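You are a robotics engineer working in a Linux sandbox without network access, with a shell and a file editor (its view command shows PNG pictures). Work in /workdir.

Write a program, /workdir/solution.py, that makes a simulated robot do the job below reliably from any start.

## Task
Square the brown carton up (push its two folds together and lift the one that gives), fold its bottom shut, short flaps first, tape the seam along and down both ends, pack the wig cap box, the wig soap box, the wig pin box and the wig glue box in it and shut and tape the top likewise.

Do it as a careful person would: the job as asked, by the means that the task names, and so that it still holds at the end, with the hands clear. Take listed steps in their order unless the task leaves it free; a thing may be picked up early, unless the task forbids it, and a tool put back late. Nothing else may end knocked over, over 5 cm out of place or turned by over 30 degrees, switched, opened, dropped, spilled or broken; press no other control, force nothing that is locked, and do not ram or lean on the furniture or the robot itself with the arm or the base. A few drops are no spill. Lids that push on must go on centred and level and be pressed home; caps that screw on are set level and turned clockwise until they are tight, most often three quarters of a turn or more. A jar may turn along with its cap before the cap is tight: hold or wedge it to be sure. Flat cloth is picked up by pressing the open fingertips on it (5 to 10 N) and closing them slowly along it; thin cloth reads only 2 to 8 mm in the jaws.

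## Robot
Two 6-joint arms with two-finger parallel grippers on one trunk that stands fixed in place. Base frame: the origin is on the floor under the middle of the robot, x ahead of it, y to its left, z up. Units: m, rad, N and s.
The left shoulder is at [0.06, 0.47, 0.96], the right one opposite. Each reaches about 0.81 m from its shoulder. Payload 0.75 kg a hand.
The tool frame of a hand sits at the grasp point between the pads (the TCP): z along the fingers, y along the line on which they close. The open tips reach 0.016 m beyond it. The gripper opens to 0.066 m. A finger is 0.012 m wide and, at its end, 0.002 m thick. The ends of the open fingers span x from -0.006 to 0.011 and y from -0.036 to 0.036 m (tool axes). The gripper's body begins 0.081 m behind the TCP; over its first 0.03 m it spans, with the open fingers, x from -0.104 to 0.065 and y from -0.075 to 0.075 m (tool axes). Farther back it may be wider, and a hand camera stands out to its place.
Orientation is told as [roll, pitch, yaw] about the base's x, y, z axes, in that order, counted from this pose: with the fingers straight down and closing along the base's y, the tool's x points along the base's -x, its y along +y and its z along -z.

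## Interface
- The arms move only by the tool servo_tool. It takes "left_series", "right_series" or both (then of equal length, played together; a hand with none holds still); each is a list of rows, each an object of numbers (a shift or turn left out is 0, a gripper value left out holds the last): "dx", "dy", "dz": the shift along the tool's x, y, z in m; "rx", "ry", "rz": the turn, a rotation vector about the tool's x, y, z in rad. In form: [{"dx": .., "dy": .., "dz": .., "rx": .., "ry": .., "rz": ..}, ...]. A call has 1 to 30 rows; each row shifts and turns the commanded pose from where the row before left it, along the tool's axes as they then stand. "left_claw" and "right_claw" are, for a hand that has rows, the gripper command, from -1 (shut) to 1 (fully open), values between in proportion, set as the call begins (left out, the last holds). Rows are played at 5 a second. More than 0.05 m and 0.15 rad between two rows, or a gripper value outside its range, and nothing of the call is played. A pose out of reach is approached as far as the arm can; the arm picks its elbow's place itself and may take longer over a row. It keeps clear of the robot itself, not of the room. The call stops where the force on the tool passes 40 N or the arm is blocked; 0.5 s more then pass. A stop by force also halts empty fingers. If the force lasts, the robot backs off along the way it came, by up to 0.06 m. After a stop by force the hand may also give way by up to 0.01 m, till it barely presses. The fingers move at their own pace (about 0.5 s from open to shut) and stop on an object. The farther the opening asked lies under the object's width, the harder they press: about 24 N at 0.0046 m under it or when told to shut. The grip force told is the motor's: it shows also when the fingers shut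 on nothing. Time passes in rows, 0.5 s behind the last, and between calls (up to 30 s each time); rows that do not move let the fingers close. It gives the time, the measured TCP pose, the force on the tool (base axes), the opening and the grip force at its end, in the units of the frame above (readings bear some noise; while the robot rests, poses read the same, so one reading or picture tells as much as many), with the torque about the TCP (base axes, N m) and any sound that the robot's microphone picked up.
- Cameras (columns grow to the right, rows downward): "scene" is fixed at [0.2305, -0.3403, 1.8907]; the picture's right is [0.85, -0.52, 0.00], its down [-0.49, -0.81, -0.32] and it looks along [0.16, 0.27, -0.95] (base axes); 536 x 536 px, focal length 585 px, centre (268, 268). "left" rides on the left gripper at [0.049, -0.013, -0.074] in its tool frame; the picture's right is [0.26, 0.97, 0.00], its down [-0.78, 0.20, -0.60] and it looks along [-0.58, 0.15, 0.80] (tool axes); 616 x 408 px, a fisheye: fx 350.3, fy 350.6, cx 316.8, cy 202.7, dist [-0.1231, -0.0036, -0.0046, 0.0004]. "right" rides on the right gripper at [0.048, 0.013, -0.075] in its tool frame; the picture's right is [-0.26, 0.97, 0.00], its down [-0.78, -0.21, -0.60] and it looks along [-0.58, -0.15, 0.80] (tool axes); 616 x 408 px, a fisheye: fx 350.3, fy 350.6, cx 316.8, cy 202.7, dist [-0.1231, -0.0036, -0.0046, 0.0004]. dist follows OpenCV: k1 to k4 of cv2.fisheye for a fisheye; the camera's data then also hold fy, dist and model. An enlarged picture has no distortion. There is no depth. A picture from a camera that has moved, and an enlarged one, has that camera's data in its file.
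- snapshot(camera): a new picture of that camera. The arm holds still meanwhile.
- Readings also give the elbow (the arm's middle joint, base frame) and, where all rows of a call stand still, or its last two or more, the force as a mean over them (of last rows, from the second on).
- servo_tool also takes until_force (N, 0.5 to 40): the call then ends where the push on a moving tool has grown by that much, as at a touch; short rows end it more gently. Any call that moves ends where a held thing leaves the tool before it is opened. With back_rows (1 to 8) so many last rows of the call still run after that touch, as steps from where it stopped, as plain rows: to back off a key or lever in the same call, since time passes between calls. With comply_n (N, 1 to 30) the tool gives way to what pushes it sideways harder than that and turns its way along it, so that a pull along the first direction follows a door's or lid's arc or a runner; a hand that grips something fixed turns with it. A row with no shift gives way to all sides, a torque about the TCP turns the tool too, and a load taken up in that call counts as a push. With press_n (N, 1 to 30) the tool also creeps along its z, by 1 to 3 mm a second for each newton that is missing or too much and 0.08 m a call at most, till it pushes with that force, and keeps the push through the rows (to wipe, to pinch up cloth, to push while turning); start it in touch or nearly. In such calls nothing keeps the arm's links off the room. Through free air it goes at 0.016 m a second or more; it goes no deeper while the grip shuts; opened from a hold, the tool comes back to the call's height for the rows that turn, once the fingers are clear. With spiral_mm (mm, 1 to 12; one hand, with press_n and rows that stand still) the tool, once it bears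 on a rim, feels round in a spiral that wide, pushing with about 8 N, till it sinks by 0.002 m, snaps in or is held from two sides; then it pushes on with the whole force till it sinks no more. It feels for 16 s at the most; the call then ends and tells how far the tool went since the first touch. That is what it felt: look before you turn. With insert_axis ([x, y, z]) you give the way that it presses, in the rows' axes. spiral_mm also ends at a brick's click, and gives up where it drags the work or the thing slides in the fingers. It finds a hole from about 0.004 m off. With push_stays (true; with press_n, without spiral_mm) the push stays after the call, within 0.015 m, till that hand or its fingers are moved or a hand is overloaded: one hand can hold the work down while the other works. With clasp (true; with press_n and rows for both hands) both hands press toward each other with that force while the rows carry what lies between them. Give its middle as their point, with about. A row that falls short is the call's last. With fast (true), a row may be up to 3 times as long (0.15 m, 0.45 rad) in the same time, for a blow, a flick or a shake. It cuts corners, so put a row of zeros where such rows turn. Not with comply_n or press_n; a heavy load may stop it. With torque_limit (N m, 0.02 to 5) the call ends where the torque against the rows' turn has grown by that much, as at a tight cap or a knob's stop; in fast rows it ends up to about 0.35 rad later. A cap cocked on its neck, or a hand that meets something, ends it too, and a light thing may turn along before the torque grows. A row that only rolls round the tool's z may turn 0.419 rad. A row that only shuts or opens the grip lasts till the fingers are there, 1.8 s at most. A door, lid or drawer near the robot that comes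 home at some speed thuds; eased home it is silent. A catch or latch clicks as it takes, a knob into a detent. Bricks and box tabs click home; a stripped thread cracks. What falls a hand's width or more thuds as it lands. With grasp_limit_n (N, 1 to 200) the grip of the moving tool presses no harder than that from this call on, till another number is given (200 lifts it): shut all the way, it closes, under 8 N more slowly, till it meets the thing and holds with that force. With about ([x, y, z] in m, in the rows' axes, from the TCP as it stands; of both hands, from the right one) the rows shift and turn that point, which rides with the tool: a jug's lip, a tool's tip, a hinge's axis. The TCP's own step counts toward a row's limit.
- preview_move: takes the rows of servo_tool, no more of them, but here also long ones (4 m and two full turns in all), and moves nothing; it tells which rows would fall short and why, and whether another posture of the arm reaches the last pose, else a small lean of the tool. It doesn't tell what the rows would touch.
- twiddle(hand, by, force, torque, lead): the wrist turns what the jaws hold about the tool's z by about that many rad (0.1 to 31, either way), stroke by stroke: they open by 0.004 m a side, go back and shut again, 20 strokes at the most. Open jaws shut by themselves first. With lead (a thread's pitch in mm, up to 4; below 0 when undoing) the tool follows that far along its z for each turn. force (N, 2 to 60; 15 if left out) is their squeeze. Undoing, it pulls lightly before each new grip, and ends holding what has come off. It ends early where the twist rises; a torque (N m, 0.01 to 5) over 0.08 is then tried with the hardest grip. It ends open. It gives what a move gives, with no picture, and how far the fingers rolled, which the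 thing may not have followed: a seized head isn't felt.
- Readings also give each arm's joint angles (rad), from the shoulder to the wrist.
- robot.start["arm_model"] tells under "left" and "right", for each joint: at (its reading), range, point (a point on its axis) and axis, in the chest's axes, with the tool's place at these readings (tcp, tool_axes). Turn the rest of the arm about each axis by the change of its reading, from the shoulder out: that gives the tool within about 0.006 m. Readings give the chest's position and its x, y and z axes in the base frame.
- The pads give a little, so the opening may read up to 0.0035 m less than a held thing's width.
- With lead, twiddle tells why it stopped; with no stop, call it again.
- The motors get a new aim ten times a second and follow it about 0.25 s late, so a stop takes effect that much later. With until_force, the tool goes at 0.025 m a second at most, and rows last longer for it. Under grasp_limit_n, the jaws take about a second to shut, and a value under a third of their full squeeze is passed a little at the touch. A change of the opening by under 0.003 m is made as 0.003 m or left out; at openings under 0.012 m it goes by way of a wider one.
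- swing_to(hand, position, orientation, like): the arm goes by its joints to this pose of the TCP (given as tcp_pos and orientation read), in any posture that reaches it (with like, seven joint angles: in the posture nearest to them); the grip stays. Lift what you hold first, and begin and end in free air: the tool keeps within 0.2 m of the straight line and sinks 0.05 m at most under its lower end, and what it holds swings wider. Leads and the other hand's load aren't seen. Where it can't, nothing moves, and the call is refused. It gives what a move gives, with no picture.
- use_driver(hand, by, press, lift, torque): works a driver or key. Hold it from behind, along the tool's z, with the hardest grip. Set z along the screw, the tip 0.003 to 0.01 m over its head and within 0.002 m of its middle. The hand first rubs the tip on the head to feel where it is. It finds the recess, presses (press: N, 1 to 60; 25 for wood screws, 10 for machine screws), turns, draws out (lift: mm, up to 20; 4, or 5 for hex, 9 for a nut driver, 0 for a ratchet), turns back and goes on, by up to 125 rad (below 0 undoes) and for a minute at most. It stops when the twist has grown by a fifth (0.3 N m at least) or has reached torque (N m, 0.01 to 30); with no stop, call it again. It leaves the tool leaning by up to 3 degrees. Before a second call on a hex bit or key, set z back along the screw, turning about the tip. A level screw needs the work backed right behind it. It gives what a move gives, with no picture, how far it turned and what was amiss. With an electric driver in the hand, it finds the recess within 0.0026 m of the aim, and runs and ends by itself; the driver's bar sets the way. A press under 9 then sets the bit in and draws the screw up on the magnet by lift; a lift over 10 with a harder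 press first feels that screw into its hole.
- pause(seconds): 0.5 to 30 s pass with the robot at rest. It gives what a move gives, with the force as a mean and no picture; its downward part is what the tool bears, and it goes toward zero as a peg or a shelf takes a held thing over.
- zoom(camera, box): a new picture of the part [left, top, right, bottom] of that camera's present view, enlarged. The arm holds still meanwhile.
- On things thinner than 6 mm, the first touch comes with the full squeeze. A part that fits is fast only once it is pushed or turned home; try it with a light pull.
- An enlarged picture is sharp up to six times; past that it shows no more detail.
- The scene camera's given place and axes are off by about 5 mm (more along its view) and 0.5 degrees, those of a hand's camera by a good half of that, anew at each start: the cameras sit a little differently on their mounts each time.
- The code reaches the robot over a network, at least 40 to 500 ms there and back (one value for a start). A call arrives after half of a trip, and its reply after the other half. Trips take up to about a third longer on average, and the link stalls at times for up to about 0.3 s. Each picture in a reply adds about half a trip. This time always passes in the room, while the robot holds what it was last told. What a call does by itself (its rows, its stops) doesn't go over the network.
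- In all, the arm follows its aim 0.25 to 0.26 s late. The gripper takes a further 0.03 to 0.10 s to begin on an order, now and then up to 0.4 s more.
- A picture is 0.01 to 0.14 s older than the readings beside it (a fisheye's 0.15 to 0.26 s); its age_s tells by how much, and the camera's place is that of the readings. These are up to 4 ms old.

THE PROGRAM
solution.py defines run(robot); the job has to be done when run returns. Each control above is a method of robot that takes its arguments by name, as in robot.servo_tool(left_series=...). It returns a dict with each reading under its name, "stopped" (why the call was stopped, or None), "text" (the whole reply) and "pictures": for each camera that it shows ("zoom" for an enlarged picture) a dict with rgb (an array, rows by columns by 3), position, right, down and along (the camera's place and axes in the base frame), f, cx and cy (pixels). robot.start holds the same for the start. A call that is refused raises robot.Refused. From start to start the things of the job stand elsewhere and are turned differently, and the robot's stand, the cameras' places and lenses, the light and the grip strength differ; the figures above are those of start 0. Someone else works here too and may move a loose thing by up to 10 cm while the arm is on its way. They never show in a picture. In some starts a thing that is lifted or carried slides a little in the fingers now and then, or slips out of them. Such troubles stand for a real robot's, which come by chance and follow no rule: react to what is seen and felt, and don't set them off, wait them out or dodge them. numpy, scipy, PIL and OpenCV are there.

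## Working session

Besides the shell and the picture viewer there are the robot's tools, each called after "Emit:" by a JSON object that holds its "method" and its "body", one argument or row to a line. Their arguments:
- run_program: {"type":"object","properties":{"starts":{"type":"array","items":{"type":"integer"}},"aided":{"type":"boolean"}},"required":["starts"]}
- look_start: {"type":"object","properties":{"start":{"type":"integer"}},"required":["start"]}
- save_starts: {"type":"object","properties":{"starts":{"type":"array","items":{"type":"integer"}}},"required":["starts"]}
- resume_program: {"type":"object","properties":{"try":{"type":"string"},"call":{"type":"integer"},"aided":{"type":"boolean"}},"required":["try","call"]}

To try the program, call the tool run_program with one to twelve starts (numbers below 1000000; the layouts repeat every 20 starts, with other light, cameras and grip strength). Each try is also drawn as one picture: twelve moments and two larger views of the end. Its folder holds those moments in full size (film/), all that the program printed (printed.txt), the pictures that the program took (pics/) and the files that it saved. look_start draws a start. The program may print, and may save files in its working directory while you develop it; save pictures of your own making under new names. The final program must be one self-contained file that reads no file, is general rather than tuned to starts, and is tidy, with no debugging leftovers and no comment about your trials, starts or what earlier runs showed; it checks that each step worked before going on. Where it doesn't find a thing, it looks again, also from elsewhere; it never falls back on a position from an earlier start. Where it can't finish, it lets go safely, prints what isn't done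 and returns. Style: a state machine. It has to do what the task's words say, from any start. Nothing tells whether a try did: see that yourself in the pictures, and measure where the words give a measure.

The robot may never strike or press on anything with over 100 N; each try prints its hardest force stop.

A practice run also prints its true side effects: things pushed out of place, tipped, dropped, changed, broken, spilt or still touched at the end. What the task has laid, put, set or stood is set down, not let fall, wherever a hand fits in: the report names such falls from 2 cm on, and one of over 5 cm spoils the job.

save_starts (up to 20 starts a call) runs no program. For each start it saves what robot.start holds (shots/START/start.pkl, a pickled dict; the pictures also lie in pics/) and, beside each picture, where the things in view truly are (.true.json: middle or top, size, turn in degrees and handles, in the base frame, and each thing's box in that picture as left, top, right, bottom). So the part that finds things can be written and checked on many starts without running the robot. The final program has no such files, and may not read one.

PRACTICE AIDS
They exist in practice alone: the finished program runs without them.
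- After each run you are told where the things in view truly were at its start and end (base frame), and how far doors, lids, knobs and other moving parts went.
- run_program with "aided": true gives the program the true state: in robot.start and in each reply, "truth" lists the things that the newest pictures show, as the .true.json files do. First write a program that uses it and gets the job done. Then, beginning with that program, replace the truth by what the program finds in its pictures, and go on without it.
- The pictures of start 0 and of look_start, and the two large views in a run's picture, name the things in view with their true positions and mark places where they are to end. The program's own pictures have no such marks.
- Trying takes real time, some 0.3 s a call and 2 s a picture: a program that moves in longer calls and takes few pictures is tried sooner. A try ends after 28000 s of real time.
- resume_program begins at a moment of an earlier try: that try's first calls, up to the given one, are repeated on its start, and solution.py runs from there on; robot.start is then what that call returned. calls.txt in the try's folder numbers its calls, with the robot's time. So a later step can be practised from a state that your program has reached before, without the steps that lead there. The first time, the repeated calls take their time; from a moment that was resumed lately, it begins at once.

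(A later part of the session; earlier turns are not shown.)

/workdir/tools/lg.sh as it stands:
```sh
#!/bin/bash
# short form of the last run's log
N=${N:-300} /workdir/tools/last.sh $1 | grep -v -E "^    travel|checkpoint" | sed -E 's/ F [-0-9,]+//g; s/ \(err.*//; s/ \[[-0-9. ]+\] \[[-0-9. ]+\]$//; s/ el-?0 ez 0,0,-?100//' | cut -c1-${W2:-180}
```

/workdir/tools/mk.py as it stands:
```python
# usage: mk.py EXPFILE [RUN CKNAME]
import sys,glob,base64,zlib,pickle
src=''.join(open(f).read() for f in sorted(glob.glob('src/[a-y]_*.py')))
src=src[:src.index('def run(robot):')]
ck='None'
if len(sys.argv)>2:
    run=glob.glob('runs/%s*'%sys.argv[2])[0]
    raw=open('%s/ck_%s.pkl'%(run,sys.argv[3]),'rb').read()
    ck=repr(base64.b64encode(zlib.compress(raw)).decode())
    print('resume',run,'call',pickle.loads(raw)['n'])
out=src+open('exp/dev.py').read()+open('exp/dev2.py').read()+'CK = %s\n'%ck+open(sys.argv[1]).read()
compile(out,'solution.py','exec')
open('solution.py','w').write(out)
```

```bash
cd /workdir && cat src/e_eyes.py src/f_edges.py src/g_colours.py; cat exp/dev.py
```

```text
# ---------------------------------------------------------------- pictures

FINGER = np.array([(-6, -1, -2), (6, -1, -2), (6, 3, -2), (-6, 3, -2), (-24, 5, 72), (24, 5, 72), (24, 30, 58), (20, 42, 80),
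                   (-30, 9, 100), (-20, 50, 100)]) / 1000


class View:
    """A picture from a hand's camera, whose axes are the picture's right, its down and the line of sight."""

    def __init__(self, picture, arm, gains, hidden):
        self.rgb, self.gains, self.hidden = picture["rgb"], gains, hidden
        self.hand, self.motors, self.width = arm.hand, arm.motors, arm.width
        axes = Rotation.from_matrix(np.column_stack([picture[name] for name in ("right", "down", "along")])).as_matrix()
        self.mount = inv(forward(arm.hand, arm.motors)) @ pose(picture["position"], axes)
        self.focal = np.array([picture["f"], picture.get("fy", picture["f"])])
        self.centre = np.array([picture["cx"], picture["cy"]]) - 0.5
        self.angles = np.linspace(0, 1.25, 500)
        self.radii = self.angles * (1 + sum(k * self.angles ** (2 * i + 2) for i, k in enumerate(picture["dist"])))
        self.errors, self.T = arm.errors, self.placed(arm.errors)

    def placed(self, errors):
        return forward(self.hand, self.motors + errors[:6]) @ pose(errors[6:9], rot(errors[9:])) @ self.mount

    def pixels(self, points):
        """Column and row at which points show; far outside of the picture for those behind the camera."""
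        local = (points - self.T[:3, 3]) @ self.T[:3, :3]
        aside = np.hypot(local[..., 0], local[..., 1]) + 1e-12
        radius = np.interp(np.arctan2(aside, local[..., 2]), self.angles, self.radii, right=2.0)
        return self.centre + self.focal * local[..., :2] * (radius / aside)[..., None]

    def rays(self, pixels):
        """The directions of pixels, in the camera's axes."""
        plane = (pixels - self.centre) / self.focal
        radius = np.linalg.norm(plane, axis=-1, keepdims=True) + 1e-12
        angle = np.interp(radius, self.radii, self.angles)
        return np.concatenate([plane / radius * np.sin(angle), np.cos(angle)], -1)

    def outline(self, points):
        """Pixels all round the outline of a convex solid; none if it reaches too far behind the camera."""
        rays = unit(points - self.T[:3, 3])
        local = rays @ aim(rays.mean(0), self.T[:3, 1])
        if rays.mean(0) @ self.T[:3, 2] < 0.2 or local[:, 2].min() < 0.1:
            return np.zeros((0, 2))
        hull = rays[cv2.convexHull((local[:, :2] / local[:, 2:]).astype(np.float32), returnPoints=False)[:, 0]]
        hull = np.r_[hull, hull[:1]]
        along = np.r_[0, np.cumsum(np.linalg.norm(np.diff(hull, axis=0), axis=1))]
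        steps = np.linspace(0, along[-1], 241)
        return self.pixels(self.T[:3, 3] + np.column_stack([np.interp(steps, along, side) for side in hull.T]))

    def free(self):
        """Which pixels show the room, hidden neither by the hand's own fingers nor by the blocks given as hidden."""
        mask = np.zeros(self.rgb.shape[:2], np.uint8)
        cv2.circle(mask, self.centre.astype(int), int(0.89 * self.focal[0]), 1, -1)
        tool = forward(self.hand, self.motors + self.errors[:6])
        fingers = [apply(tool, (FINGER + self.width / 2 * Y) * [1, side, -1] + TIP * Z) for side in (1, -1)]
        for solid in fingers + [apply(T, SIGNS * half) for T, half in self.hidden]:
            ring = self.outline(solid)
            if len(ring):
                cv2.fillPoly(mask, [ring.astype(np.int32)], 0)
        return cv2.erode(mask, disc(3))


WOOD = np.float32([205, 162, 114])


def blur(picture, sigma):
    return cv2.GaussianBlur(picture, (0, 0), sigma)


def disc(radius):
    return cv2.getStructuringElement(cv2.MORPH_ELLIPSE, (2 * radius + 1,) * 2)


def white_balance(views):
    """The gains that give the wood in some pictures of the table its usual colour."""
    pixels = np.concatenate([view.rgb[view.free() > 0][::16] for view in views]).astype(np.float32)
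    red, green, blue = pixels.T
    return WOOD / np.median(pixels[(red > 110) & (red < 240) & (red > 1.1 * green) & (green > 1.22 * blue)], 0)


def read_out(picture, pixels):
    """A picture's values at a two-dimensional array of places; zero outside of it."""
    return cv2.remap(picture, pixels.astype(np.float32), None, cv2.INTER_LINEAR)


# ---------------------------------------------------------------- finding the arms' own errors

USUAL_ERRORS = np.r_[rad([0.8, 0.6, 0.8, 2.5, 2.5, 3]), [0.003] * 3, [0.004] * 3]


def marks(view):
    """Distinct spots of a picture: their pixels, and descriptions to know them again by."""
    grey = cv2.resize(cv2.cvtColor(view.rgb, cv2.COLOR_RGB2GRAY), None, fx=2, fy=2, interpolation=cv2.INTER_CUBIC)
    spots, looks = cv2.SIFT_create(2000, contrastThreshold=0.02).detectAndCompute(grey, None)
    return np.array([spot.pt for spot in spots]) / 2 - 0.375, np.sqrt(looks / (looks.sum(1, keepdims=True) + 1e-6))


class Sightings:
    """Spots that show in two of some views, each with the numbers of these views and its rays from them."""

    def __init__(self, views, most=70):
        found, rows = [marks(view) for view in views], []
        for a, b in zip(*np.triu_indices(len(views), 1)):
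            likeness = found[a][1] @ found[b][1].T
            best = likeness.argmax(1)
            second, first = np.partition(likeness, -2, axis=1)[:, -2:].T
            sure = (1 - first < 0.6 * (1 - second)) & (likeness.argmax(0)[best] == np.arange(len(best)))
            here, there = found[a][0][sure], found[b][0][best[sure]]
            picks = np.random.default_rng(0).permutation(np.flatnonzero(np.linalg.norm(here - there, axis=1) > 4))[:most]
            rows.append(np.c_[np.tile([a, b], (len(picks), 1)), views[a].rays(here[picks]), views[b].rays(there[picks])])
        rows = np.concatenate(rows)
        self.views, self.pairs, self.rays = views, rows[:, :2].astype(int), rows[:, 2:].reshape(-1, 2, 3)

    def lines(self, errors):
        cameras = np.array([view.placed(errors[view.hand]) for view in self.views])[self.pairs]
        return cameras[..., :3, 3], np.einsum("npij,npj->npi", cameras[..., :3, :3], self.rays)

    def misses(self, errors):
        """The angle by which the two rays of each spot pass each other."""
        origins, rays = self.lines(errors)
        base = unit(origins[:, 1] - origins[:, 0])
        spread = (np.cross(rays, base[:, None]) ** 2).sum((1, 2))
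        return (np.cross(rays[:, 0], rays[:, 1]) * base).sum(1) / np.sqrt(spread + 1e-4)

    def fit(self):
        """The errors of the arms that make the rays meet, and how many pairs of rays then do."""
        def named(values):
            return dict(zip(HANDS, values.reshape(2, -1) * USUAL_ERRORS))

        def cost(values, scale):
            miss = self.misses(named(values)) / scale
            return np.r_[0.5 * np.sign(miss) * np.sqrt(np.log1p(miss ** 2)), values]

        values = np.zeros(2 * len(USUAL_ERRORS))
        for scale in (0.03, 0.008, 0.002, 0.001):
            values = least_squares(cost, values, args=(scale,), max_nfev=12).x
        return named(values), int((np.abs(self.misses(named(values))) < 0.002).sum())

    def points(self, errors):
        """Where the spots are, as far as their rays meet at a good angle."""
        origins, rays = self.lines(errors)
        normal = np.cross(rays[:, 0], rays[:, 1])
        far = (np.cross(origins[:, 1] - origins[:, 0], rays[:, 1]) * normal).sum(1) / (normal ** 2).sum(1)
        good = (np.abs(self.misses(errors)) < 0.002) & (np.linalg.norm(normal, axis=1) > 0.15) & (far > 0.1)
        return (origins[:, 0] + far[:, None] * rays[:, 0])[good]


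# ---------------------------------------------------------------- fitting outlines to the edges in pictures

DIRECTIONS = 12
COARSE, MIDDLING, FINE = 4.5, 2.2, 1.0


class Edges:
    """How much more clearly than its neighbourhood each pixel of a view lies on an edge, by direction and coarseness."""

    def __init__(self, view):
        self.view = view
        picture = blur(np.log(view.rgb.astype(np.float32) + 15), 0.8)
        across, down = (cv2.Sobel(picture, -1, *order, scale=0.125) for order in ((1, 0), (0, 1)))
        free = view.free() > 0
        u, v = np.mgrid[-9:10, -9:10][::-1]
        self.maps = {size: [] for size in (COARSE, MIDDLING, FINE)}
        for angle in np.arange(DIRECTIONS) * np.pi / DIRECTIONS:
            c, s = float(np.cos(angle)), float(np.sin(angle))
            stroke = np.exp(-((u * c + v * s) / 4.0) ** 2 / 2 - ((v * c - u * s) / 0.5) ** 2 / 2).astype(np.float32)
            slope = cv2.filter2D(down * c - across * s, -1, stroke / stroke.sum())
            sharp = np.sqrt(((slope - 0.8 * blur(slope, 2.5)) ** 2).mean(2))
            clear = sharp ** 2 / (sharp ** 2 + 0.012 ** 2) * free
            for size, maps in self.maps.items():
                maps.append((blur(clear, 0.7 * size) - blur(clear, 3 * size) / np.maximum(blur(free.astype(np.float32), 3 * size), 0.2)) * free)
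        self.maps = {size: np.pad(np.array(maps), ((0, 0), (1, 1), (1, 1))) for size, maps in self.maps.items()}

    def support(self, points, steps, size, shifts):
        """The length in pixels of some short pieces of outline, and how much of it lies on edges for each shift.

        Pieces that cover each other count once.
        """
        middle, ahead = self.view.pixels(np.array([points, points + steps / 2])).astype(np.float32)
        length, way = 2 * np.linalg.norm(ahead - middle, axis=1), unit(ahead - middle).astype(np.float32)
        normal = way[:, ::-1] * np.float32([-1, 1])
        along, aside = (np.abs(axis @ middle.T - (axis * middle).sum(1, keepdims=True)) for axis in (way, normal))
        shared = np.clip((length + length[:, None]) / 2 - along, 0, np.minimum(length, length[:, None]))
        covered = (shared * np.clip(1.3 - aside / (2.5 * size), 0, 1) * (np.abs(way @ way.T) > 0.96)).sum(1)
        length = length ** 2 / (covered + 1e-6)
        maps = self.maps[size]
        at = np.clip(self.view.pixels(points + shifts[:, None]) + 1, 0, np.array(maps.shape[:0:-1]) - 1)
        at[..., 1] += np.round(np.arctan2(way[:, 1], way[:, 0]) / np.pi * DIRECTIONS) % DIRECTIONS * maps.shape[1]
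        return length.sum(), read_out(maps.reshape(-1, maps.shape[2]), at) @ length


def rims(blocks, eye, step=0.016):
    """The edges of flat blocks that face an eye, in short pieces: their middles, and the vectors along them."""
    points, steps = [], []
    for T, half in blocks:
        local = (eye - T[:3, 3]) @ T[:3, :3]
        face = np.sign(local[2]) * half[2] * T[:3, 2]
        for along, aside in ((0, 1), (1, 0)):
            count = int(2 * half[along] / step) + 1
            run = np.outer((2 * np.arange(count) + 1) / count - 1, half[along] * T[:3, along]) + T[:3, 3]
            side = np.sign(local[aside]) * half[aside] * T[:3, aside]
            lines = [face + side, face - side] + [side - face] * bool(abs(local[aside]) > half[aside])
            points += [run + line for line in lines]
            steps.append(np.tile(2 * half[along] / count * T[:3, along], (len(lines) * count, 1)))
    return np.concatenate(points), np.concatenate(steps)


def in_sight(points, eye, blocks):
    """Which points no flat block hides from an eye."""
    frames, halves = np.array([inv(T) for T, _ in blocks]), np.array([half for _, half in blocks])
    near = np.einsum("mij,nj->nmi", frames[:, :3, :3], points) + frames[:, :3, 3]
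    way = np.einsum("mij,nj->nmi", frames[:, :3, :3], unit(eye - points))
    far = -near[..., 2] / (way[..., 2] + 1e-9)
    within = (np.abs(near + far[..., None] * way)[..., :2] < halves[:, :2] + 0.0012).all(-1)
    return ~(within & (far > 0.0005)).any(1)


def outline_support(edges, blocks, size, shifts=np.zeros((1, 3))):
    """The length in sight of the blocks' outlines in some views, and how much of it lies on edges for each shift."""
    total, found = 0.0, np.zeros(len(shifts))
    for picture in edges:
        points, steps = rims(blocks, picture.view.T[:3, 3])
        seen = in_sight(points, picture.view.T[:3, 3], blocks)
        length, support = picture.support(points[seen], steps[seen], size, shifts)
        total, found = total + length, found + support
    return total, found


def climb(score, values, steps, rounds=3):
    """The values near the given ones that score best, found by trying steps that get smaller."""
    values, best = np.array(values, float), score(values)
    for scale in 0.5 ** np.arange(rounds):
        for _ in range(6):
            before = best
            for step in np.diag(steps * scale)[np.flatnonzero(steps)]:
                for trial in (values + step, values - step):
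                    gained = score(trial)
                    if gained > best:
                        values, best = trial, gained
                        break
            if best == before:
                break
    return values, best


def grid(reach, step):
    run = np.arange(-round(reach / step), round(reach / step) + 1) * step
    return np.array([(x, y, 0) for x in run for y in run])


def fit_carton(edges, guess, reach, turn):
    """The carton that fits some views best and rests on the table as a guess does, with its score."""
    def made(values):
        x, y, heading, corner = values[:4]
        return Carton(guess.T, corner, np.r_[guess.flaps[:4], values[4:]]).on_table(rot(Z, heading) @ guess.T[:3, :3], (x, y))

    def score(size):
        def scored(values):
            length, support = outline_support(edges, made(values).blocks(), size)
            return support[0] - 0.03 * length - 20 * np.abs(values - start)[3:].sum()
        return scored

    start = np.r_[guess.T[:2, 3], 0, guess.corner, guess.flaps[4:]]
    shifts, tops = grid(reach, 0.005), []
    for heading in np.linspace(-turn, turn, 2 * round(turn / rad(3)) + 1):
        values = start + heading * np.eye(8)[2]
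        support = outline_support(edges, made(values).blocks(), COARSE, shifts)[1]
        tops.append((support.max(), values + np.r_[shifts[support.argmax(), :2], np.zeros(6)]))
    steps = np.r_[0.003, 0.003, rad(2), rad(2) * (guess.corner > rad(5) and not guess.floored()), np.zeros(4)]
    values = max(tops, key=lambda top: top[0])[1]
    skews = np.outer((-5, 0, 5) if steps[3] else (0,), steps * np.eye(8)[3])
    values = max((climb(score(MIDDLING), values + skew, steps, 1) for skew in skews), key=lambda fit: fit[1])[0]
    for flap, most in ((4, 90), (6, 90), (5, 114), (7, 114)):
        if guess.stands() and not guess.shut() and (most == 90 or values[[4, 6]].min() < rad(35)):
            angles = np.outer(rad(np.arange(most, -55, -4)) - values[flap], np.eye(8)[flap])
            values, steps[flap] = max(values + angles, key=score(MIDDLING)), rad(3)
    values, best = climb(score(FINE), climb(score(MIDDLING), values, steps, 1)[0], 0.6 * steps, 2)
    return made(values), best


def clearness(edges, carton):
    """How clearly a carton's outline shows in some views."""
    length, support = outline_support(edges, carton.blocks(), FINE)
    return support[0] / (length + 100)


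# ---------------------------------------------------------------- finding things by their colours

GUN = "red tape gun"
BOXES = {"wig cap box": (0.1, 0.052, 0.034), "wig soap box": (0.085, 0.055, 0.032),
         "wig pin box": (0.075, 0.045, 0.028), "wig glue box": (0.09, 0.036, 0.03)}
TRAY_FLOOR = TABLE + 0.004
HALVES = {GUN: np.array([0.1535, 0.0625, 0.029]), **{name: np.array(size) / 2 for name, size in BOXES.items()}}
HANDLE = np.concatenate([SIGNS * half for half in ((60, 7, 13), (57, 10, 13), (57, 7, 16))]) / 1000 + [-0.0935, -0.0175, 0]
HUB = np.array([(37 + 37 * np.cos(a), 9 + 37 * np.sin(a), 27) for a in np.arange(20) * np.pi / 10]) / 1000


def over(value, softness=0.05):
    return np.clip(value / softness + 0.5, 0, 1)


class Colours:
    """How far each pixel of a view shows wood or card, the robot, tape, or the colour that marks one of the things."""

    def __init__(self, view):
        self.view, self.free = view, view.free().astype(np.float32)
        raw = blur(view.rgb.astype(np.float32), 0.7)
        red, green, blue = (np.log(raw * view.gains + 6) - np.log(WOOD + 6)).transpose(2, 0, 1)
        red = np.where(raw[..., 0] > 245, np.maximum(red, green), red)
        r, b = red - green, blue - green
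        lit = over(raw.max(2) - 30, 15) * self.free
        self.marks = {name: lit * mark for name, mark in zip([GUN, *BOXES], (
            over(r - 0.25) * over(b + 0.15) * over(0.75 * r - b),
            over(r - 0.08) * over(b - 0.18) * over(b - 0.75 * r) * over(r + 0.28 - b),
            over(-0.38 - r) * over(b - 0.05) * over(raw.max(2) - 70, 20),
            over(r + 0.15) * over(b - 0.55) * over(b - r - 0.33),
            over(-0.25 - b) * over(-0.18 * b - r)))}
        self.orange = lit * over(-0.2 - b) * (1 - self.marks["wig glue box"])
        self.plain = lit * over(0.12 - np.abs(r)) * over(0.17 - np.abs(b))
        self.dark = np.maximum(1 - lit, over(100 - raw.max(2), 30) * over(b - 0.12) * (1 - sum(self.marks.values()).clip(0, 1)))
        self.glare = over(raw[..., 0] - 238, 12) * over(raw[..., 1] - 222, 12)

    def weights(self, name):
        """How much each pixel speaks for lying within the outline of a thing."""
        own = self.marks[name]
        if name == GUN:
            return (own - 0.6 * (1 - own) * (1 - self.dark) * (1 - self.orange)).astype(np.float32)
        others = (sum(self.marks.values()) - own).clip(0, 1)
        return (0.6 * own + (1 - self.dark) * (1 - self.glare * (1 - own)) * (0.4 - 1.1 * self.plain - 0.7 * others)).astype(np.float32)


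class Cover:
    """Sums of a view's weights within outlines."""

    def __init__(self, picture, name):
        self.view = picture.view
        self.sums = np.pad(np.cumsum(np.dstack([picture.weights(name), picture.free]), 1), ((0, 0), (1, 0), (0, 0)))

    def within(self, points):
        """The sum within the outline of a convex solid, and the number of its pixels."""
        ring = self.view.outline(points)
        if not len(ring):
            return np.zeros(2)
        ring = np.clip(ring + [0.5, 0], 0, np.array(self.sums.shape[1::-1]) - 1)
        total = np.diff(ring[:, 1]) @ read_out(self.sums, (ring[None, 1:] + ring[None, :-1]) / 2)[0]
        return total * np.sign(np.diff(ring[:, 1]) @ (ring[1:, 0] + ring[:-1, 0]))


def solids(name, T, half, eye):
    """The convex parts of a thing that show its colour to an eye."""
    if name != GUN:
        return [apply(T, SIGNS * half)]
    return [apply(T, part) for part in [HANDLE] + [HUB] * bool((eye - apply(T, HUB[0])) @ T[:3, 2] > 0)]


def covered(covers, name, T, half):
    """The weights within a thing's outlines in some views, and the number of these pixels."""
    return sum((cover.within(part) for cover in covers for part in solids(name, T, half, cover.view.T[:3, 3])), np.zeros(2))


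def plan_places(z, step):
    x, y = np.meshgrid(np.arange(0.12, 0.9, step), np.arange(-0.7, 0.8, step), indexing="ij")
    return np.stack([x, y, np.full(x.shape, z)], -1)


def spot_thing(colours, name, half, foot, taken, step=0.004):
    """Where a thing that rests at some height roughly is, going by a plan of its colour outside of some blocks."""
    places = plan_places(foot + 2 * half[2], step)
    votes = seen = 0
    for picture in colours:
        view = picture.view
        weight = ((view.T[2, 3] - TABLE) / ((places - view.T[:3, 3]) ** 2).sum(-1)) ** 2
        mark, shown = read_out(np.dstack([picture.marks[name], 1 - picture.dark]).astype(np.float32), view.pixels(places)).transpose(2, 0, 1)
        votes, seen = votes + weight * mark, seen + weight * shown
    plan, found = (votes / (seen + 1) * (distances(places, taken) > 0.01)).astype(np.float32), []
    for heading in rad(np.arange(0, 360 if name == GUN else 180, 10)):
        shape = np.zeros((81, 81), np.float32)
        for part in solids(name, pose(R=rot(Z, heading)), half, Z):
            cv2.fillConvexPoly(shape, cv2.convexHull(np.round(part[:, 1::-1] / step + 40).astype(np.int32)), 1)
        match = cv2.filter2D(plan, -1, shape / shape.sum())
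        found.append((match.max(), pose(places.reshape(-1, 3)[match.argmax()] - half[2] * Z, rot(Z, heading))))
    return max(found, key=lambda top: top[0])[1]


def fit_thing(colours, name, half, guess):
    """The pose near a guess, at its height, in which a thing fits some views best, and how well it does."""
    covers = [Cover(picture, name) for picture in colours]

    def made(values):
        return pose(guess[:3, 3] + [values[0], values[1], 0], rot(Z, values[2]) @ guess[:3, :3])

    def score(values):
        return covered(covers, name, made(values), half)[0]

    covers = [cover for cover in covers if covered([cover], name, guess, half)[1] > 100]
    tries = sorted((shift + turn * Z for shift in grid(0.03, 0.015) for turn in rad([0] if name == GUN else range(-60, 91, 30))), key=score)
    T = made(max((climb(score, values, np.array([0.008, 0.008, rad(8)]), 5) for values in tries[-3:]), key=lambda fit: fit[1])[0])
    weight, pixels = covered(covers, name, T, half)
    return T, weight / (pixels + 300)


# ---- DEV
import pickle, time, base64, zlib
np.set_printoptions(precision=4, suppress=True, linewidth=200)
LOG = open('log.txt', 'w')
BODY = []
def log(*a):
    print(*a, file=LOG); LOG.flush()
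KNOWN = ('time', 'tcp_pos', 'orientation', 'contact_force', 'mean force', 'wrist_torque', 'grip_width', 'grip_force', 'joint angles', '_elbow', "z of", 'chest position', 'chest axes', 'taken', 'stops so far')
class Spy:
    def __init__(self, robot, n=0):
        self.r = robot; self.start = robot.start; self.n = n; self.Refused = robot.Refused
        self.truth = {}; self.hist = []; self.t = 0; self.see(robot.start); self.shots = []
    def see(self, r):
        self.t = r.get('time', self.t)
        self.fresh = {t['name'].replace('brown carton ', ''): t for t in r.get('truth', [])}
        self.truth.update(self.fresh)
    def __getattr__(self, k):
        f = getattr(self.r, k)
        def g(**kw):
            r = f(**kw); self.n += 1; self.see(r)
            extra = [l for l in r['text'].split('\n') if not l.split(':')[0].endswith(KNOWN) and 'of its own' not in l]
            if extra: log('  .. call', self.n, k, extra)
            arms = {h: dict(BODY[0][h].__dict__) for h in HANDS} if BODY else None
            with open('hist.pkl', 'ab') as o: pickle.dump((self.n, k, {a: b for a, b in r.items() if a not in ('pictures',)}, arms), o)
            return r
        return g
def flaps(robot):
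    return ' '.join('%s=%.4g' % (''.join(w[0] for w in k.split()), v['now']) for k, v in sorted(robot.fresh.items()) if 'now' in v and not (k in ('back wall', 'right wall') and 'left wall' in robot.fresh) and (abs(v['now']) > 0.6))
def thing(robot, k):
    t = robot.truth.get(k)
    return None if t is None else '%s%s y%s t%s' % ('' if k in robot.fresh else 'OLD', t.get('centre', t.get('top')), t.get('yaw'), t.get('tilt'))
def status(b, tag=''):
    r = b.robot
    I = lambda v: ','.join('%d' % round(x) for x in v)
    log('[%d t%.0f] %s' % (r.n, r.t, tag), ' '.join('%s %s m %s F %s w%.0f' % (h[0].upper(), I(b[h].at[:3, 3] * 1000), I(b[h].miss() * 1000), I(b[h].force), b[h].width * 1000) for h in HANDS if b[h].goal is not None), '|', flaps(r), thing(r, 'brown carton') or '')
def shot(b, name, at=None, size=0.25, cam='scene'):
    from PIL import Image, ImageDraw
    r = b.robot
    if at is None:
        p = r.snapshot(camera=cam)['pictures'][cam]
    else:
        c = SCENE; d = np.array(at) - c['position']; z = d @ c['along']
        u, v = c['cx'] + c['f'] * (d @ c['right']) / z, c['cy'] + c['f'] * (d @ c['down']) / z; h = min(size * c['f'] / z, 267)
        u, v = np.clip(u, h, 536 - h), np.clip(v, h, 536 - h)
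        p = r.zoom(camera='scene', box=[int(u - h), int(v - h), int(u + h), int(v + h)])['pictures']['zoom']
    Image.fromarray(p['rgb']).save('s%03d_%s.png' % (r.n, name))
    return p
def checkpoint(b, name, extra=None):
    pickle.dump(dict(n=b.robot.n, arms={h: b[h].__dict__ for h in HANDS}, scene={k: v for k, v in SCENE.items() if k != 'rgb'}, extra=extra, truth=b.robot.truth), open('ck_%s.pkl' % name, 'wb'))
    log('== checkpoint', name, b.robot.n)
def begin(robot):
    global SCENE
    if CK is None:
        b = Body(Spy(robot)); SCENE = robot.start['pictures']['scene']; BODY.append(b); return b, None
    ck = pickle.loads(zlib.decompress(base64.b64decode(CK)))
    b = Body.__new__(Body); b.robot = Spy(robot, ck['n']); b.arms = {h: Arm(h) for h in HANDS}
    for h in HANDS: b[h].__dict__.update(ck['arms'][h])
    SCENE = ck['scene']; b.robot.truth = {**ck['truth'], **b.robot.truth}
    BODY.append(b)
    return b, ck['extra']
def gun_truth(robot, hint=None):
    t = robot.truth['red tape gun']; c = np.array(t['centre']); d = np.array(t['handles'][0]) - c
    if hint is None: return pose(c, rot(Z, rad(t['yaw'])))
    def f(v):
        R = rot(v) @ hint
        return np.r_[(R @ [-0.0935, -0.0175, 0] - d) / 0.001, (np.degrees(np.arccos(np.clip(R[2, 2], -1, 1))) - t['tilt']) / 0.5, (R[:, 1] - hint[:, 1]) * 3]
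    return pose(c, rot(least_squares(f, np.zeros(3)).x) @ hint)
def gstat(b, tag, hand='left', quiet=False):
    t = b.robot.truth['red tape gun']; A = b[hand].at; d = unit(np.array(t['centre']) - t['handles'][0]); y = A[:3, 1]
    x = unit(d - y * (d @ y)); G = gun_truth(b.robot, np.column_stack([x, y, np.cross(x, y)])); T = inv(A) @ G
    gx, gy = T[:3, 0], T[:3, 1]
    if not quiet: status(b, tag)
    log('     gun%s tcp-in-gun %s pivot %.0f play %.1f twist %.1f roller %s foot %.3f grip %.0f' % ('' if 'red tape gun' in b.robot.fresh else ' OLD', (inv(T)[:3, 3] * 1000).round(), np.degrees(np.arctan2(gx[2], -gx[0])), np.degrees(np.arcsin(gx[1])), np.degrees(np.arcsin(T[1, 2])), (apply(G, [0.1415, -0.0505, 0.003]) * 1000).round(), t['foot_top_z'][0], b.reply[hand + '_grip_force']))
    return G
HOLD = pose([-0.106, -0.0175, -0.006], np.column_stack([-Z, Y, X]))
def gun_at(p, beta, t, n=Z):
    c, s = np.cos(rad(beta)), np.sin(rad(beta)); x, y = -(c * t + s * n), c * n - s * t
    R = np.column_stack([x, y, np.cross(x, y)])
    return pose(p - R @ ROLLER, R) @ HOLD
LIKE = np.array([0, 0, 1.5, 0, 1.5, 0])
LAST = [None]
def carton_truth(robot, guess=None):
    F = robot.fresh; flaps = np.zeros(8); corner = None
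    SIM = dict(lower='bottom', upper='top')
    for i, (w, e) in enumerate(FLAPS):
        t = robot.truth.get('%s %s flap' % (w, SIM[e]))
        if t: flaps[i] = rad(t['now'])
    for src in (robot.truth, F):
        for k in ('back wall', 'right wall', 'left wall'):
            if k in src: corner = rad(180 - src[k]['now'] if k == 'back wall' else src[k]['now'])
    guess = guess if guess is not None else LAST[0].T if LAST[0] is not None else pose([0.45, 0.1, 0.75], np.column_stack([Y, Z, X]))
    def make(v): return Carton(pose(guess[:3, 3] + v[:3], rot(v[3:]) @ guess[:3, :3]), corner, flaps)
    def f(v):
        c = make(v); r = [v * 1e-4]
        for k, (T, half) in c.panels().items():
            name = 'brown carton' if k == 'front' else k + ' wall' if isinstance(k, str) else '%s %s flap' % (k[0], SIM[k[1]])
            if name in F:
                r.append(T[:3, 3] - F[name]['centre'])
                if 'pivot' in F[name] and not isinstance(k, str): r.append(T[:3, 3] - T[:3, 1] * FLAP / 2 - F[name]['pivot'])
        return np.concatenate(r)
    s = least_squares(f, np.zeros(6)); c = make(s.x); c.err = np.abs(s.fun).max(); LAST[0] = c
    return c
def cstat(b, tag='', quiet=False):
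    c = carton_truth(b.robot); I = lambda v: ','.join('%d' % round(x) for x in v); R = c.T[:3, :3]
    if not quiet:
        r = b.robot; log('[%d t%.0f] %s' % (r.n, r.t, tag), ' '.join('%s %s m %s F %s w%.0f' % (h[0].upper(), I(b[h].at[:3, 3] * 1000), I(b[h].miss() * 1000), I(b[h].force), b[h].width * 1000) for h in HANDS if b[h].goal is not None))
    log('     carton %s ex az%.0f el%.0f ez %s corner %.1f bottom %s top %s (err %.0f n%d)' % (I(c.T[:3, 3] * 1000), np.degrees(np.arctan2(R[1, 0], R[0, 0])), np.degrees(np.arcsin(R[2, 0])), I(R[:, 2] * 100), np.degrees(c.corner), I(np.degrees(c.flaps[:4])), I(np.degrees(c.flaps[4:])), c.err * 1000, sum('flap' in k or 'wall' in k for k in b.robot.fresh)))
    return c
```

```bash
cd /workdir && echo "" > exp/x1.py && python3 tools/mk.py exp/x1.py && cat tools/last.sh
```

```text
#!/bin/bash
# print log of the last run and build a montage of its dev shots
d=$(ls -d runs/* | tail -1); [ -n "$1" ] && d=$(ls -d runs/$1* | tail -1)
echo $d; cut -c1-260 $d/log.txt | tail -${N:-70}
python3 -c "from PIL import Image; Image.new(\"RGB\",(8,8)).save(\"/tmp/m.png\")"
fs=$(ls $d/s[0-9]*.png 2>/dev/null); [ -n "$fs" ] && python3 tools/mont.py /tmp/m.png ${C:-4} ${W:-420} $fs
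```

Emit:
{"method": "run_program", "body": {
  "starts": [9,4,14],
  "aided": true
}}

```text
start 9: the program ran to its end; ended at 238 s after 139 calls; force stops 4, the hardest at 47 N; side effects: none; picture: runs/091_start9/film.png
truly, at the start (base frame, m): brown carton middle [0.4, 0.165, 0.742], turned -90.0 degrees; wig cap box middle [0.278, -0.202, 0.761], turned -97.0 degrees; brown carton inside top [0.355, 0.165, 0.818], turned -90.0 degrees; wig soap box middle [0.364, -0.209, 0.76], turned -95.0 degrees; wig pin box middle [0.446, -0.216, 0.758], turned -94.0 degrees; wig glue box middle [0.517, -0.222, 0.759], turned -92.0 degrees; brown carton left bottom flap middle [0.315, 0.2, 0.748], turned to 0.0 degrees (shut 90.0, open 0.0); brown carton front bottom flap middle [0.311, 0.165, 0.742], turned to 0.0 degrees (shut 90.0, open 0.0); brown carton left wall middle [0.4, 0.2, 0.748], turned to 2.0 degrees (shut 90.0, open 0.0); brown carton back bottom flap middle [0.311, 0.015, 0.751], turned to 0.0 degrees (shut 90.0, open 0.0); order tray middle [0.398, -0.212, 0.745], turned -95.0 degrees; brown carton back wall middle [0.4, 0.015, 0.751], turned to 178.0 degrees (shut 90.0, open 0.0); brown carton left top flap middle [0.485, 0.2, 0.748], turned to 0.0 degrees (shut 90.0, open 0.0); brown carton front top flap middle [0.489, 0.165, 0.742], turned to 0.0 degrees (shut 90.0, open 0.0); brown carton back top flap middle [0.489, 0.015, 0.751], turned to 0.0 degrees (shut 90.0, open 0.0); red tape gun middle [0.401, 0.418, 0.773], turned -4.0 degrees
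truly, at the end (base frame, m): brown carton middle [0.4, 0.165, 0.742], turned -90.0 degrees; wig cap box middle [0.278, -0.202, 0.761], turned -97.0 degrees; brown carton inside top [0.355, 0.165, 0.818], turned -90.0 degrees; wig soap box middle [0.364, -0.209, 0.76], turned -95.0 degrees; wig pin box middle [0.446, -0.216, 0.758], turned -94.0 degrees; wig glue box middle [0.517, -0.222, 0.759], turned -92.0 degrees; red tape gun middle [0.401, 0.418, 0.773], turned -4.0 degrees; brown carton left bottom flap middle [0.315, 0.2, 0.748], turned to 0.0 degrees (shut 90.0, open 0.0); order tray middle [0.398, -0.212, 0.745], turned -95.0 degrees; brown carton right bottom flap middle [0.315, -0.02, 0.744], turned to -0.0 degrees (shut 90.0, open 0.0); packing tray middle [0.406, 0.418, 0.745], turned -94.0 degrees; brown carton back bottom flap middle [0.311, 0.015, 0.751], turned to 0.0 degrees (shut 90.0, open 0.0); brown carton left wall middle [0.4, 0.2, 0.748], turned to 2.0 degrees (shut 90.0, open 0.0); brown carton right wall middle [0.4, -0.02, 0.744], turned to 2.0 degrees (shut 90.0, open 0.0); brown carton front bottom flap middle [0.311, 0.165, 0.742], turned to 0.0 degrees (shut 90.0, open 0.0); brown carton back wall middle [0.4, 0.015, 0.751], turned to 178.0 degrees (shut 90.0, open 0.0)
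truly, parts that move: brown carton left bottom flap turns from 90 (shut) to 0 (open) degrees: 0 at the start, 0 to 0 on the way, 0 at the end; brown carton front bottom flap turns from 90 (shut) to 0 (open) degrees: 0 at the start, 0 to 0 on the way, 0 at the end; brown carton left wall turns from 90 (shut) to 0 (open) degrees: 2 at the start, 2 to 2 on the way, 2 at the end; brown carton back bottom flap turns from 90 (shut) to 0 (open) degrees: 0 at the start, 0 to 0 on the way, 0 at the end; brown carton back wall turns from 90 (shut) to 0 (open) degrees: 178 at the start, 178 to 178 on the way, 178 at the end; brown carton left top flap turns from 90 (shut) to 0 (open) degrees: 0 at the start, 0 to 0 on the way, 0 at the end; brown carton front top flap turns from 90 (shut) to 0 (open) degrees: 0 at the start, 0 to 0 on the way, 0 at the end; brown carton back top flap turns from 90 (shut) to 0 (open) degrees: 0 at the start, 0 to 0 on the way, 0 at the end
Stopped before 'square_up' (last trouble: a move was stopped: stopped in row 4 (left hand): the force on the tool passed its limit at 47 N (the readings are from after the stop); the commanded pose is now the measured one). Not done: shutting and taping the bottom, packing the wig cap box, packing the wig soap box, packing the wig pin box, packing the wig glue box, shutting and taping the top.
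END square_up 0 4

start 4: the program ran to its end; ended at 267 s after 144 calls; force stops 4, the hardest at 50 N; side effects: none; picture: runs/091_start4/film.png
truly, at the start (base frame, m): brown carton middle [0.45, 0.215, 0.742], turned -90.0 degrees; wig cap box middle [0.344, -0.198, 0.761], turned -81.0 degrees; brown carton inside top [0.405, 0.215, 0.818], turned -90.0 degrees; wig soap box middle [0.429, -0.18, 0.76], turned -79.0 degrees; wig pin box middle [0.509, -0.164, 0.758], turned -78.0 degrees; wig glue box middle [0.58, -0.15, 0.759], turned -76.0 degrees; brown carton left bottom flap middle [0.365, 0.25, 0.748], turned to 0.0 degrees (shut 90.0, open 0.0); brown carton front bottom flap middle [0.361, 0.215, 0.742], turned to 0.0 degrees (shut 90.0, open 0.0); brown carton left wall middle [0.45, 0.25, 0.748], turned to 2.0 degrees (shut 90.0, open 0.0); brown carton right bottom flap middle [0.365, 0.03, 0.744], turned to -0.0 degrees (shut 90.0, open 0.0); order tray middle [0.462, -0.174, 0.745], turned -78.0 degrees; brown carton back bottom flap middle [0.361, 0.065, 0.751], turned to 0.0 degrees (shut 90.0, open 0.0); brown carton left top flap middle [0.535, 0.25, 0.748], turned to 0.0 degrees (shut 90.0, open 0.0); brown carton front top flap middle [0.539, 0.215, 0.742], turned to 0.0 degrees (shut 90.0, open 0.0); brown carton back wall middle [0.45, 0.065, 0.751], turned to 178.0 degrees (shut 90.0, open 0.0); red tape gun middle [0.455, 0.478, 0.773], turned -8.0 degrees
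truly, at the end (base frame, m): brown carton middle [0.427, 0.213, 0.742], turned -91.0 degrees; wig cap box middle [0.344, -0.198, 0.761], turned -81.0 degrees; brown carton inside top [0.383, 0.214, 0.818], turned -91.0 degrees; wig soap box middle [0.429, -0.18, 0.76], turned -79.0 degrees; wig pin box middle [0.509, -0.164, 0.758], turned -78.0 degrees; wig glue box middle [0.58, -0.15, 0.759], turned -76.0 degrees; red tape gun middle [0.455, 0.478, 0.773], turned -8.0 degrees; brown carton left bottom flap middle [0.343, 0.25, 0.748], turned to 0.0 degrees (shut 90.0, open 0.0); brown carton right bottom flap middle [0.34, 0.03, 0.744], turned to -0.0 degrees (shut 90.0, open 0.0); brown carton left wall middle [0.428, 0.249, 0.748], turned to 2.0 degrees (shut 90.0, open 0.0); packing tray middle [0.459, 0.477, 0.745], turned -98.0 degrees; order tray middle [0.462, -0.174, 0.745], turned -78.0 degrees; brown carton right wall middle [0.425, 0.028, 0.744], turned to 2.0 degrees (shut 90.0, open 0.0); brown carton back bottom flap middle [0.337, 0.065, 0.751], turned to 0.4 degrees (shut 90.0, open 0.0); brown carton front bottom flap middle [0.339, 0.215, 0.742], turned to 0.1 degrees (shut 90.0, open 0.0); brown carton back wall middle [0.425, 0.064, 0.751], turned to 178.0 degrees (shut 90.0, open 0.0)
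truly, parts that move: brown carton left bottom flap turns from 90 (shut) to 0 (open) degrees: 0 at the start, 0 to 0 on the way, 0 at the end; brown carton front bottom flap turns from 90 (shut) to 0 (open) degrees: 0 at the start, 0 to 0.1 on the way, 0.1 at the end; brown carton left wall turns from 90 (shut) to 0 (open) degrees: 2 at the start, 2 to 2 on the way, 2 at the end; brown carton right bottom flap turns from 90 (shut) to 0 (open) degrees: -0 at the start, -0.1 to -0 on the way, -0 at the end; brown carton back bottom flap turns from 90 (shut) to 0 (open) degrees: 0 at the start, 0 to 0.6 on the way, 0.4 at the end; brown carton left top flap turns from 90 (shut) to 0 (open) degrees: 0 at the start, 0 to 0 on the way, 0 at the end; brown carton front top flap turns from 90 (shut) to 0 (open) degrees: 0 at the start, 0 to 0 on the way, 0 at the end; brown carton back wall turns from 90 (shut) to 0 (open) degrees: 178 at the start, 178 to 178 on the way, 178 at the end
Stopped before 'square_up' (last trouble: a move was stopped: stopped in row 1 (left hand): the force on the tool passed its limit at 49 N (the readings are from after the stop); the commanded pose is now the measured one). Not done: shutting and taping the bottom, packing the wig cap box, packing the wig soap box, packing the wig pin box, packing the wig glue box, shutting and taping the top.
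END square_up 0 4

start 14: the program ran to its end; ended at 216 s after 142 calls; force stops 4, the hardest at 49 N; side effects: none; picture: runs/091_start14/film.png
truly, at the start (base frame, m): brown carton middle [0.5, 0.115, 0.742], turned -90.0 degrees; wig cap box middle [0.378, -0.249, 0.761], turned -89.0 degrees; brown carton inside top [0.455, 0.115, 0.818], turned -90.0 degrees; wig soap box middle [0.464, -0.244, 0.76], turned -87.0 degrees; wig pin box middle [0.546, -0.24, 0.758], turned -86.0 degrees; wig glue box middle [0.618, -0.236, 0.759], turned -84.0 degrees; brown carton back bottom flap middle [0.411, -0.035, 0.751], turned to 0.0 degrees (shut 90.0, open 0.0); brown carton back wall middle [0.5, -0.035, 0.751], turned to 178.0 degrees (shut 90.0, open 0.0); brown carton left bottom flap middle [0.415, 0.15, 0.748], turned to 0.0 degrees (shut 90.0, open 0.0); brown carton front bottom flap middle [0.411, 0.115, 0.742], turned to 0.0 degrees (shut 90.0, open 0.0); order tray middle [0.498, -0.243, 0.745], turned -87.0 degrees; brown carton left wall middle [0.5, 0.15, 0.748], turned to 2.0 degrees (shut 90.0, open 0.0); brown carton back top flap middle [0.589, -0.035, 0.751], turned to 0.0 degrees (shut 90.0, open 0.0)
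truly, at the end (base frame, m): brown carton middle [0.427, 0.135, 0.742], turned -93.0 degrees; wig cap box middle [0.378, -0.249, 0.761], turned -89.0 degrees; brown carton inside top [0.382, 0.137, 0.818], turned -93.0 degrees; wig soap box middle [0.464, -0.244, 0.76], turned -87.0 degrees; wig pin box middle [0.546, -0.24, 0.758], turned -86.0 degrees; wig glue box middle [0.618, -0.236, 0.759], turned -84.0 degrees; brown carton left bottom flap middle [0.343, 0.174, 0.748], turned to 0.1 degrees (shut 90.0, open 0.0); brown carton right bottom flap middle [0.334, -0.046, 0.744], turned to -0.0 degrees (shut 90.0, open 0.0); brown carton left wall middle [0.428, 0.171, 0.748], turned to 2.0 degrees (shut 90.0, open 0.0); brown carton right wall middle [0.418, -0.05, 0.744], turned to 2.0 degrees (shut 90.0, open 0.0); brown carton back bottom flap middle [0.331, -0.01, 0.751], turned to 0.4 degrees (shut 90.0, open 0.0); brown carton front bottom flap middle [0.338, 0.139, 0.742], turned to 0.1 degrees (shut 90.0, open 0.0); brown carton back wall middle [0.42, -0.014, 0.751], turned to 178.0 degrees (shut 90.0, open 0.0); red tape gun middle [0.502, 0.378, 0.773], turned 1.0 degrees; order tray middle [0.498, -0.243, 0.745], turned -87.0 degrees; packing tray middle [0.506, 0.378, 0.745], turned -89.0 degrees
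truly, parts that move: brown carton back bottom flap turns from 90 (shut) to 0 (open) degrees: 0 at the start, 0 to 0.6 on the way, 0.4 at the end; brown carton back wall turns from 90 (shut) to 0 (open) degrees: 178 at the start, 178 to 178 on the way, 178 at the end; brown carton left bottom flap turns from 90 (shut) to 0 (open) degrees: 0 at the start, 0 to 0.1 on the way, 0.1 at the end; brown carton front bottom flap turns from 90 (shut) to 0 (open) degrees: 0 at the start, 0 to 0.1 on the way, 0.1 at the end; brown carton left wall turns from 90 (shut) to 0 (open) degrees: 2 at the start, 2 to 2 on the way, 2 at the end; brown carton back top flap turns from 90 (shut) to 0 (open) degrees: 0 at the start, 0 to 0 on the way, 0 at the end; brown carton left top flap turns from 90 (shut) to 0 (open) degrees: 0 at the start, 0 to 0 on the way, 0 at the end; brown carton front top flap turns from 90 (shut) to 0 (open) degrees: 0 at the start, 0 to 0 on the way, 0 at the end
Stopped before 'square_up' (last trouble: a move was stopped: stopped in row 4 (left hand): the force on the tool passed its limit at 40 N (the readings are from after the stop); the commanded pose is now the measured one). Not done: shutting and taping the bottom, packing the wig cap box, packing the wig soap box, packing the wig pin box, packing the wig glue box, shutting and taping the top.
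END square_up 0 4
```

```bash
cd /workdir && N=200 W2=220 tools/lg.sh 091_start9 | head -50; N=200 W2=200 tools/lg.sh 091_start14 | sed -n 9,40p
```

```text
runs/091_start9
STATE survey [0 t0]
    calibrated 5247 9834 [array([ 0.77, -0.04, -0.01, -2.46, -0.22, -3.04, -0.63, -0.43, -0.54, -0.01, -0.14, -0.02]), array([ 0.79,  0.62, -0.7 , -2.16,  0.18, -2.37, -3.2 ,  2.59,  3.69, -0.17, -0.19, -0.01])]
  FOUND red tape gun 404,417,773 y-4 q0.91 | true 401,418,773 y-4.0 t0
  FOUND wig cap box 280,-202,761 y83 q0.62 | true 278,-202,761 y-97.0 t0
  FOUND wig soap box 367,-209,760 y85 q0.75 | true 364,-209,760 y-95.0 t0
  FOUND wig pin box 449,-216,758 y86 q0.37 | true 446,-216,758 y-94.0 t0
  FOUND wig glue box 519,-222,759 y88 q0.70 | true 517,-222,759 y-92.0 t0
STATE look [51 t54]
    left (0, 80) cost 0.2 gap 160 graze inf
    right (0, 280) cost 0.1 gap 161 graze inf
  SEEN 400,90,746 az90 ez 10,0,0 co2 fl 0,0,0,0 q0.08 146,146 | true 400,90,746 az90 ez 10,0,0 co2 fl 0,0,0,0
STATE square_up [58 t74]
    left (15, 1, 0) cost 5.7 gap 8 graze 18
    right (0, 1, 8) cost 1.1 gap 19 graze 32
  .. call 64 servo_tool ['stopped in row 4 (left hand): the force on the tool passed its limit at 40 N (the readings are from after the stop); the commanded pose is now the measured one']
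    TROUBLE a move was stopped: stopped in row 4 (left hand): the force on the tool passed its limit at 40 N (the readings are from after the stop); the commanded pose is now the measured one
STATE retreat [64 t88]
STATE look [67 t92]
    left (0, 140) cost 0.2 gap 133 graze inf
    right (0, 240) cost 0.2 gap 142 graze inf
  SEEN 399,89,746 az90 ez 10,0,0 co2 fl 0,0,0,0 q0.07 121,121 | true 400,90,746 az90 ez 10,0,0 co2 fl 0,0,0,0
STATE square_up [74 t99]
    left (15, 1, 0) cost 5.0 gap 9 graze 18
    right (0, 1, 8) cost 1.2 gap 17 graze 32
  .. call 80 servo_tool ['stopped in row 4 (left hand): the force on the tool passed its limit at 45 N (the readings are from after the stop); the commanded pose is now the measured one']
    TROUBLE a move was stopped: stopped in row 4 (left hand): the force on the tool passed its limit at 45 N (the readings are from after the stop); the commanded pose is now the measured one
STATE retreat [80 t113]
STATE look [83 t117]
    left (0, 140) cost 0.2 gap 132 graze inf
    right (0, 240) cost 0.2 gap 141 graze inf
  SEEN 405,92,746 az90 ez 10,0,0 co2 fl 0,0,0,0 q0.06 103,103 | true 400,90,746 az90 ez 10,0,0 co2 fl 0,0,0,0
STATE square_up [90 t125]
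    left (15, 1, 0) cost 6.1 gap 6 graze 18
    right (0, 1, 8) cost 1.0 gap 21 graze 32
    table {'left': array([0. , 0. , 0.6]), 'right': array([0. , 0. , 1.3])}
  .. call 101 servo_tool ['stopped in row 3 (left hand): the force on the tool passed its limit at 45 N (the readings are from after the stop); the commanded pose is now the measured one']
    TROUBLE a move was stopped: stopped in row 3 (left hand): the force on the tool passed its limit at 45 N (the readings are from after the stop); the commanded pose is now the measured one
STATE retreat [101 t145]
STATE look [104 t150]
    left (0, 140) cost 0.2 gap 136 graze inf
    right (0, 240) cost 0.2 gap 145 graze inf
  SEEN 400,93,746 az90 ez 10,0,0 co2 fl 0,0,0,0 q0.06 101,101,8,-14 | true 400,90,746 az90 ez 10,0,0 co2 fl 0,0,0,0
STATE square_up [111 t157]
    left (15, 1, 0) cost 6.3 gap 6 graze 18
    right (0, 1, 8) cost 1.0 gap 21 graze 32
    table {'left': array([0. , 0. , 0.5]), 'right': array([0. , 0. , 1.1])}
  .. call 122 servo_tool ['stopped in row 4 (left hand): the force on the tool passed its limit at 47 N (the readings are from after the stop); the commanded pose is now the measured one']
    TROUBLE a move was stopped: stopped in row 4 (left hand): the force on the tool passed its limit at 47 N (the readings are from after the stop); the commanded pose is now the measured one
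STATE retreat [122 t194]
STATE look [51 t54]
    left (0, 80) cost 0.2 gap 196 graze inf
    right (0, 280) cost 0.1 gap 206 graze inf
  SEEN 502,40,746 az90 ez 10,0,0 co2 fl 0,0,0,0 q0.08 141,141 | true 500,40,746 az90 ez 10,0,0 co2 fl 0,0,0,0
STATE drag [58 t75]
    left 0 cost 1.1 gap 86 graze inf
STATE look [63 t90]
    left (0, 300) cost 0.3 gap 159 graze inf
    right (0, 280) cost 0.0 gap 179 graze inf
  SEEN 422,66,746 az86 ez 10,-1,0 co2 fl 0,0,0,0 q0.07 121,121,121,45 | true 423,61,746 az87 ez 10,0,0 co2 fl 0,0,0,0
STATE square_up [71 t97]
    left (15, 1, 0) cost 7.9 gap 3 graze 18
    right (0, 1, 8) cost 1.1 gap 21 graze 32
  .. call 77 servo_tool ['stopped in row 4 (left hand): the force on the tool passed its limit at 40 N (the readings are from after the stop); the commanded pose is now the measured one']
    TROUBLE a move was stopped: stopped in row 4 (left hand): the force on the tool passed its limit at 40 N (the readings are from after the stop); the commanded pose is now the measured one
STATE retreat [77 t114]
STATE look [80 t118]
    left (0, 140) cost 0.2 gap 149 graze inf
    right (0, 240) cost 0.2 gap 155 graze inf
  SEEN 419,62,746 az88 ez 10,0,0 co2 fl 0,0,0,0 q0.08 149,149 | true 423,61,746 az87 ez 10,0,0 co2 fl 0,0,0,0
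STATE square_up [87 t126]
    left (15, 1, 0) cost 7.6 gap 3 graze 18
    right (0, 1, 8) cost 1.0 gap 20 graze 32
  .. call 93 servo_tool ['stopped in row 4 (left hand): the force on the tool passed its limit at 49 N (the readings are from after the stop); the commanded pose is now the measured one']
    TROUBLE a move was stopped: stopped in row 4 (left hand): the force on the tool passed its limit at 49 N (the readings are from after the stop); the commanded pose is now the measured one
STATE retreat [93 t139]
STATE look [96 t144]
    left (0, 140) cost 0.2 gap 148 graze inf
    right (0, 240) cost 0.2 gap 153 graze inf
  SEEN 419,60,746 az88 ez 10,0,0 co2 fl 0,0,0,0 q0.08 160,160 | true 423,61,746 az87 ez 10,0,0 co2 fl 0,0,0,0
STATE square_up [103 t151]
    left (15, 1, 0) cost 7.5 gap 3 graze 18
```

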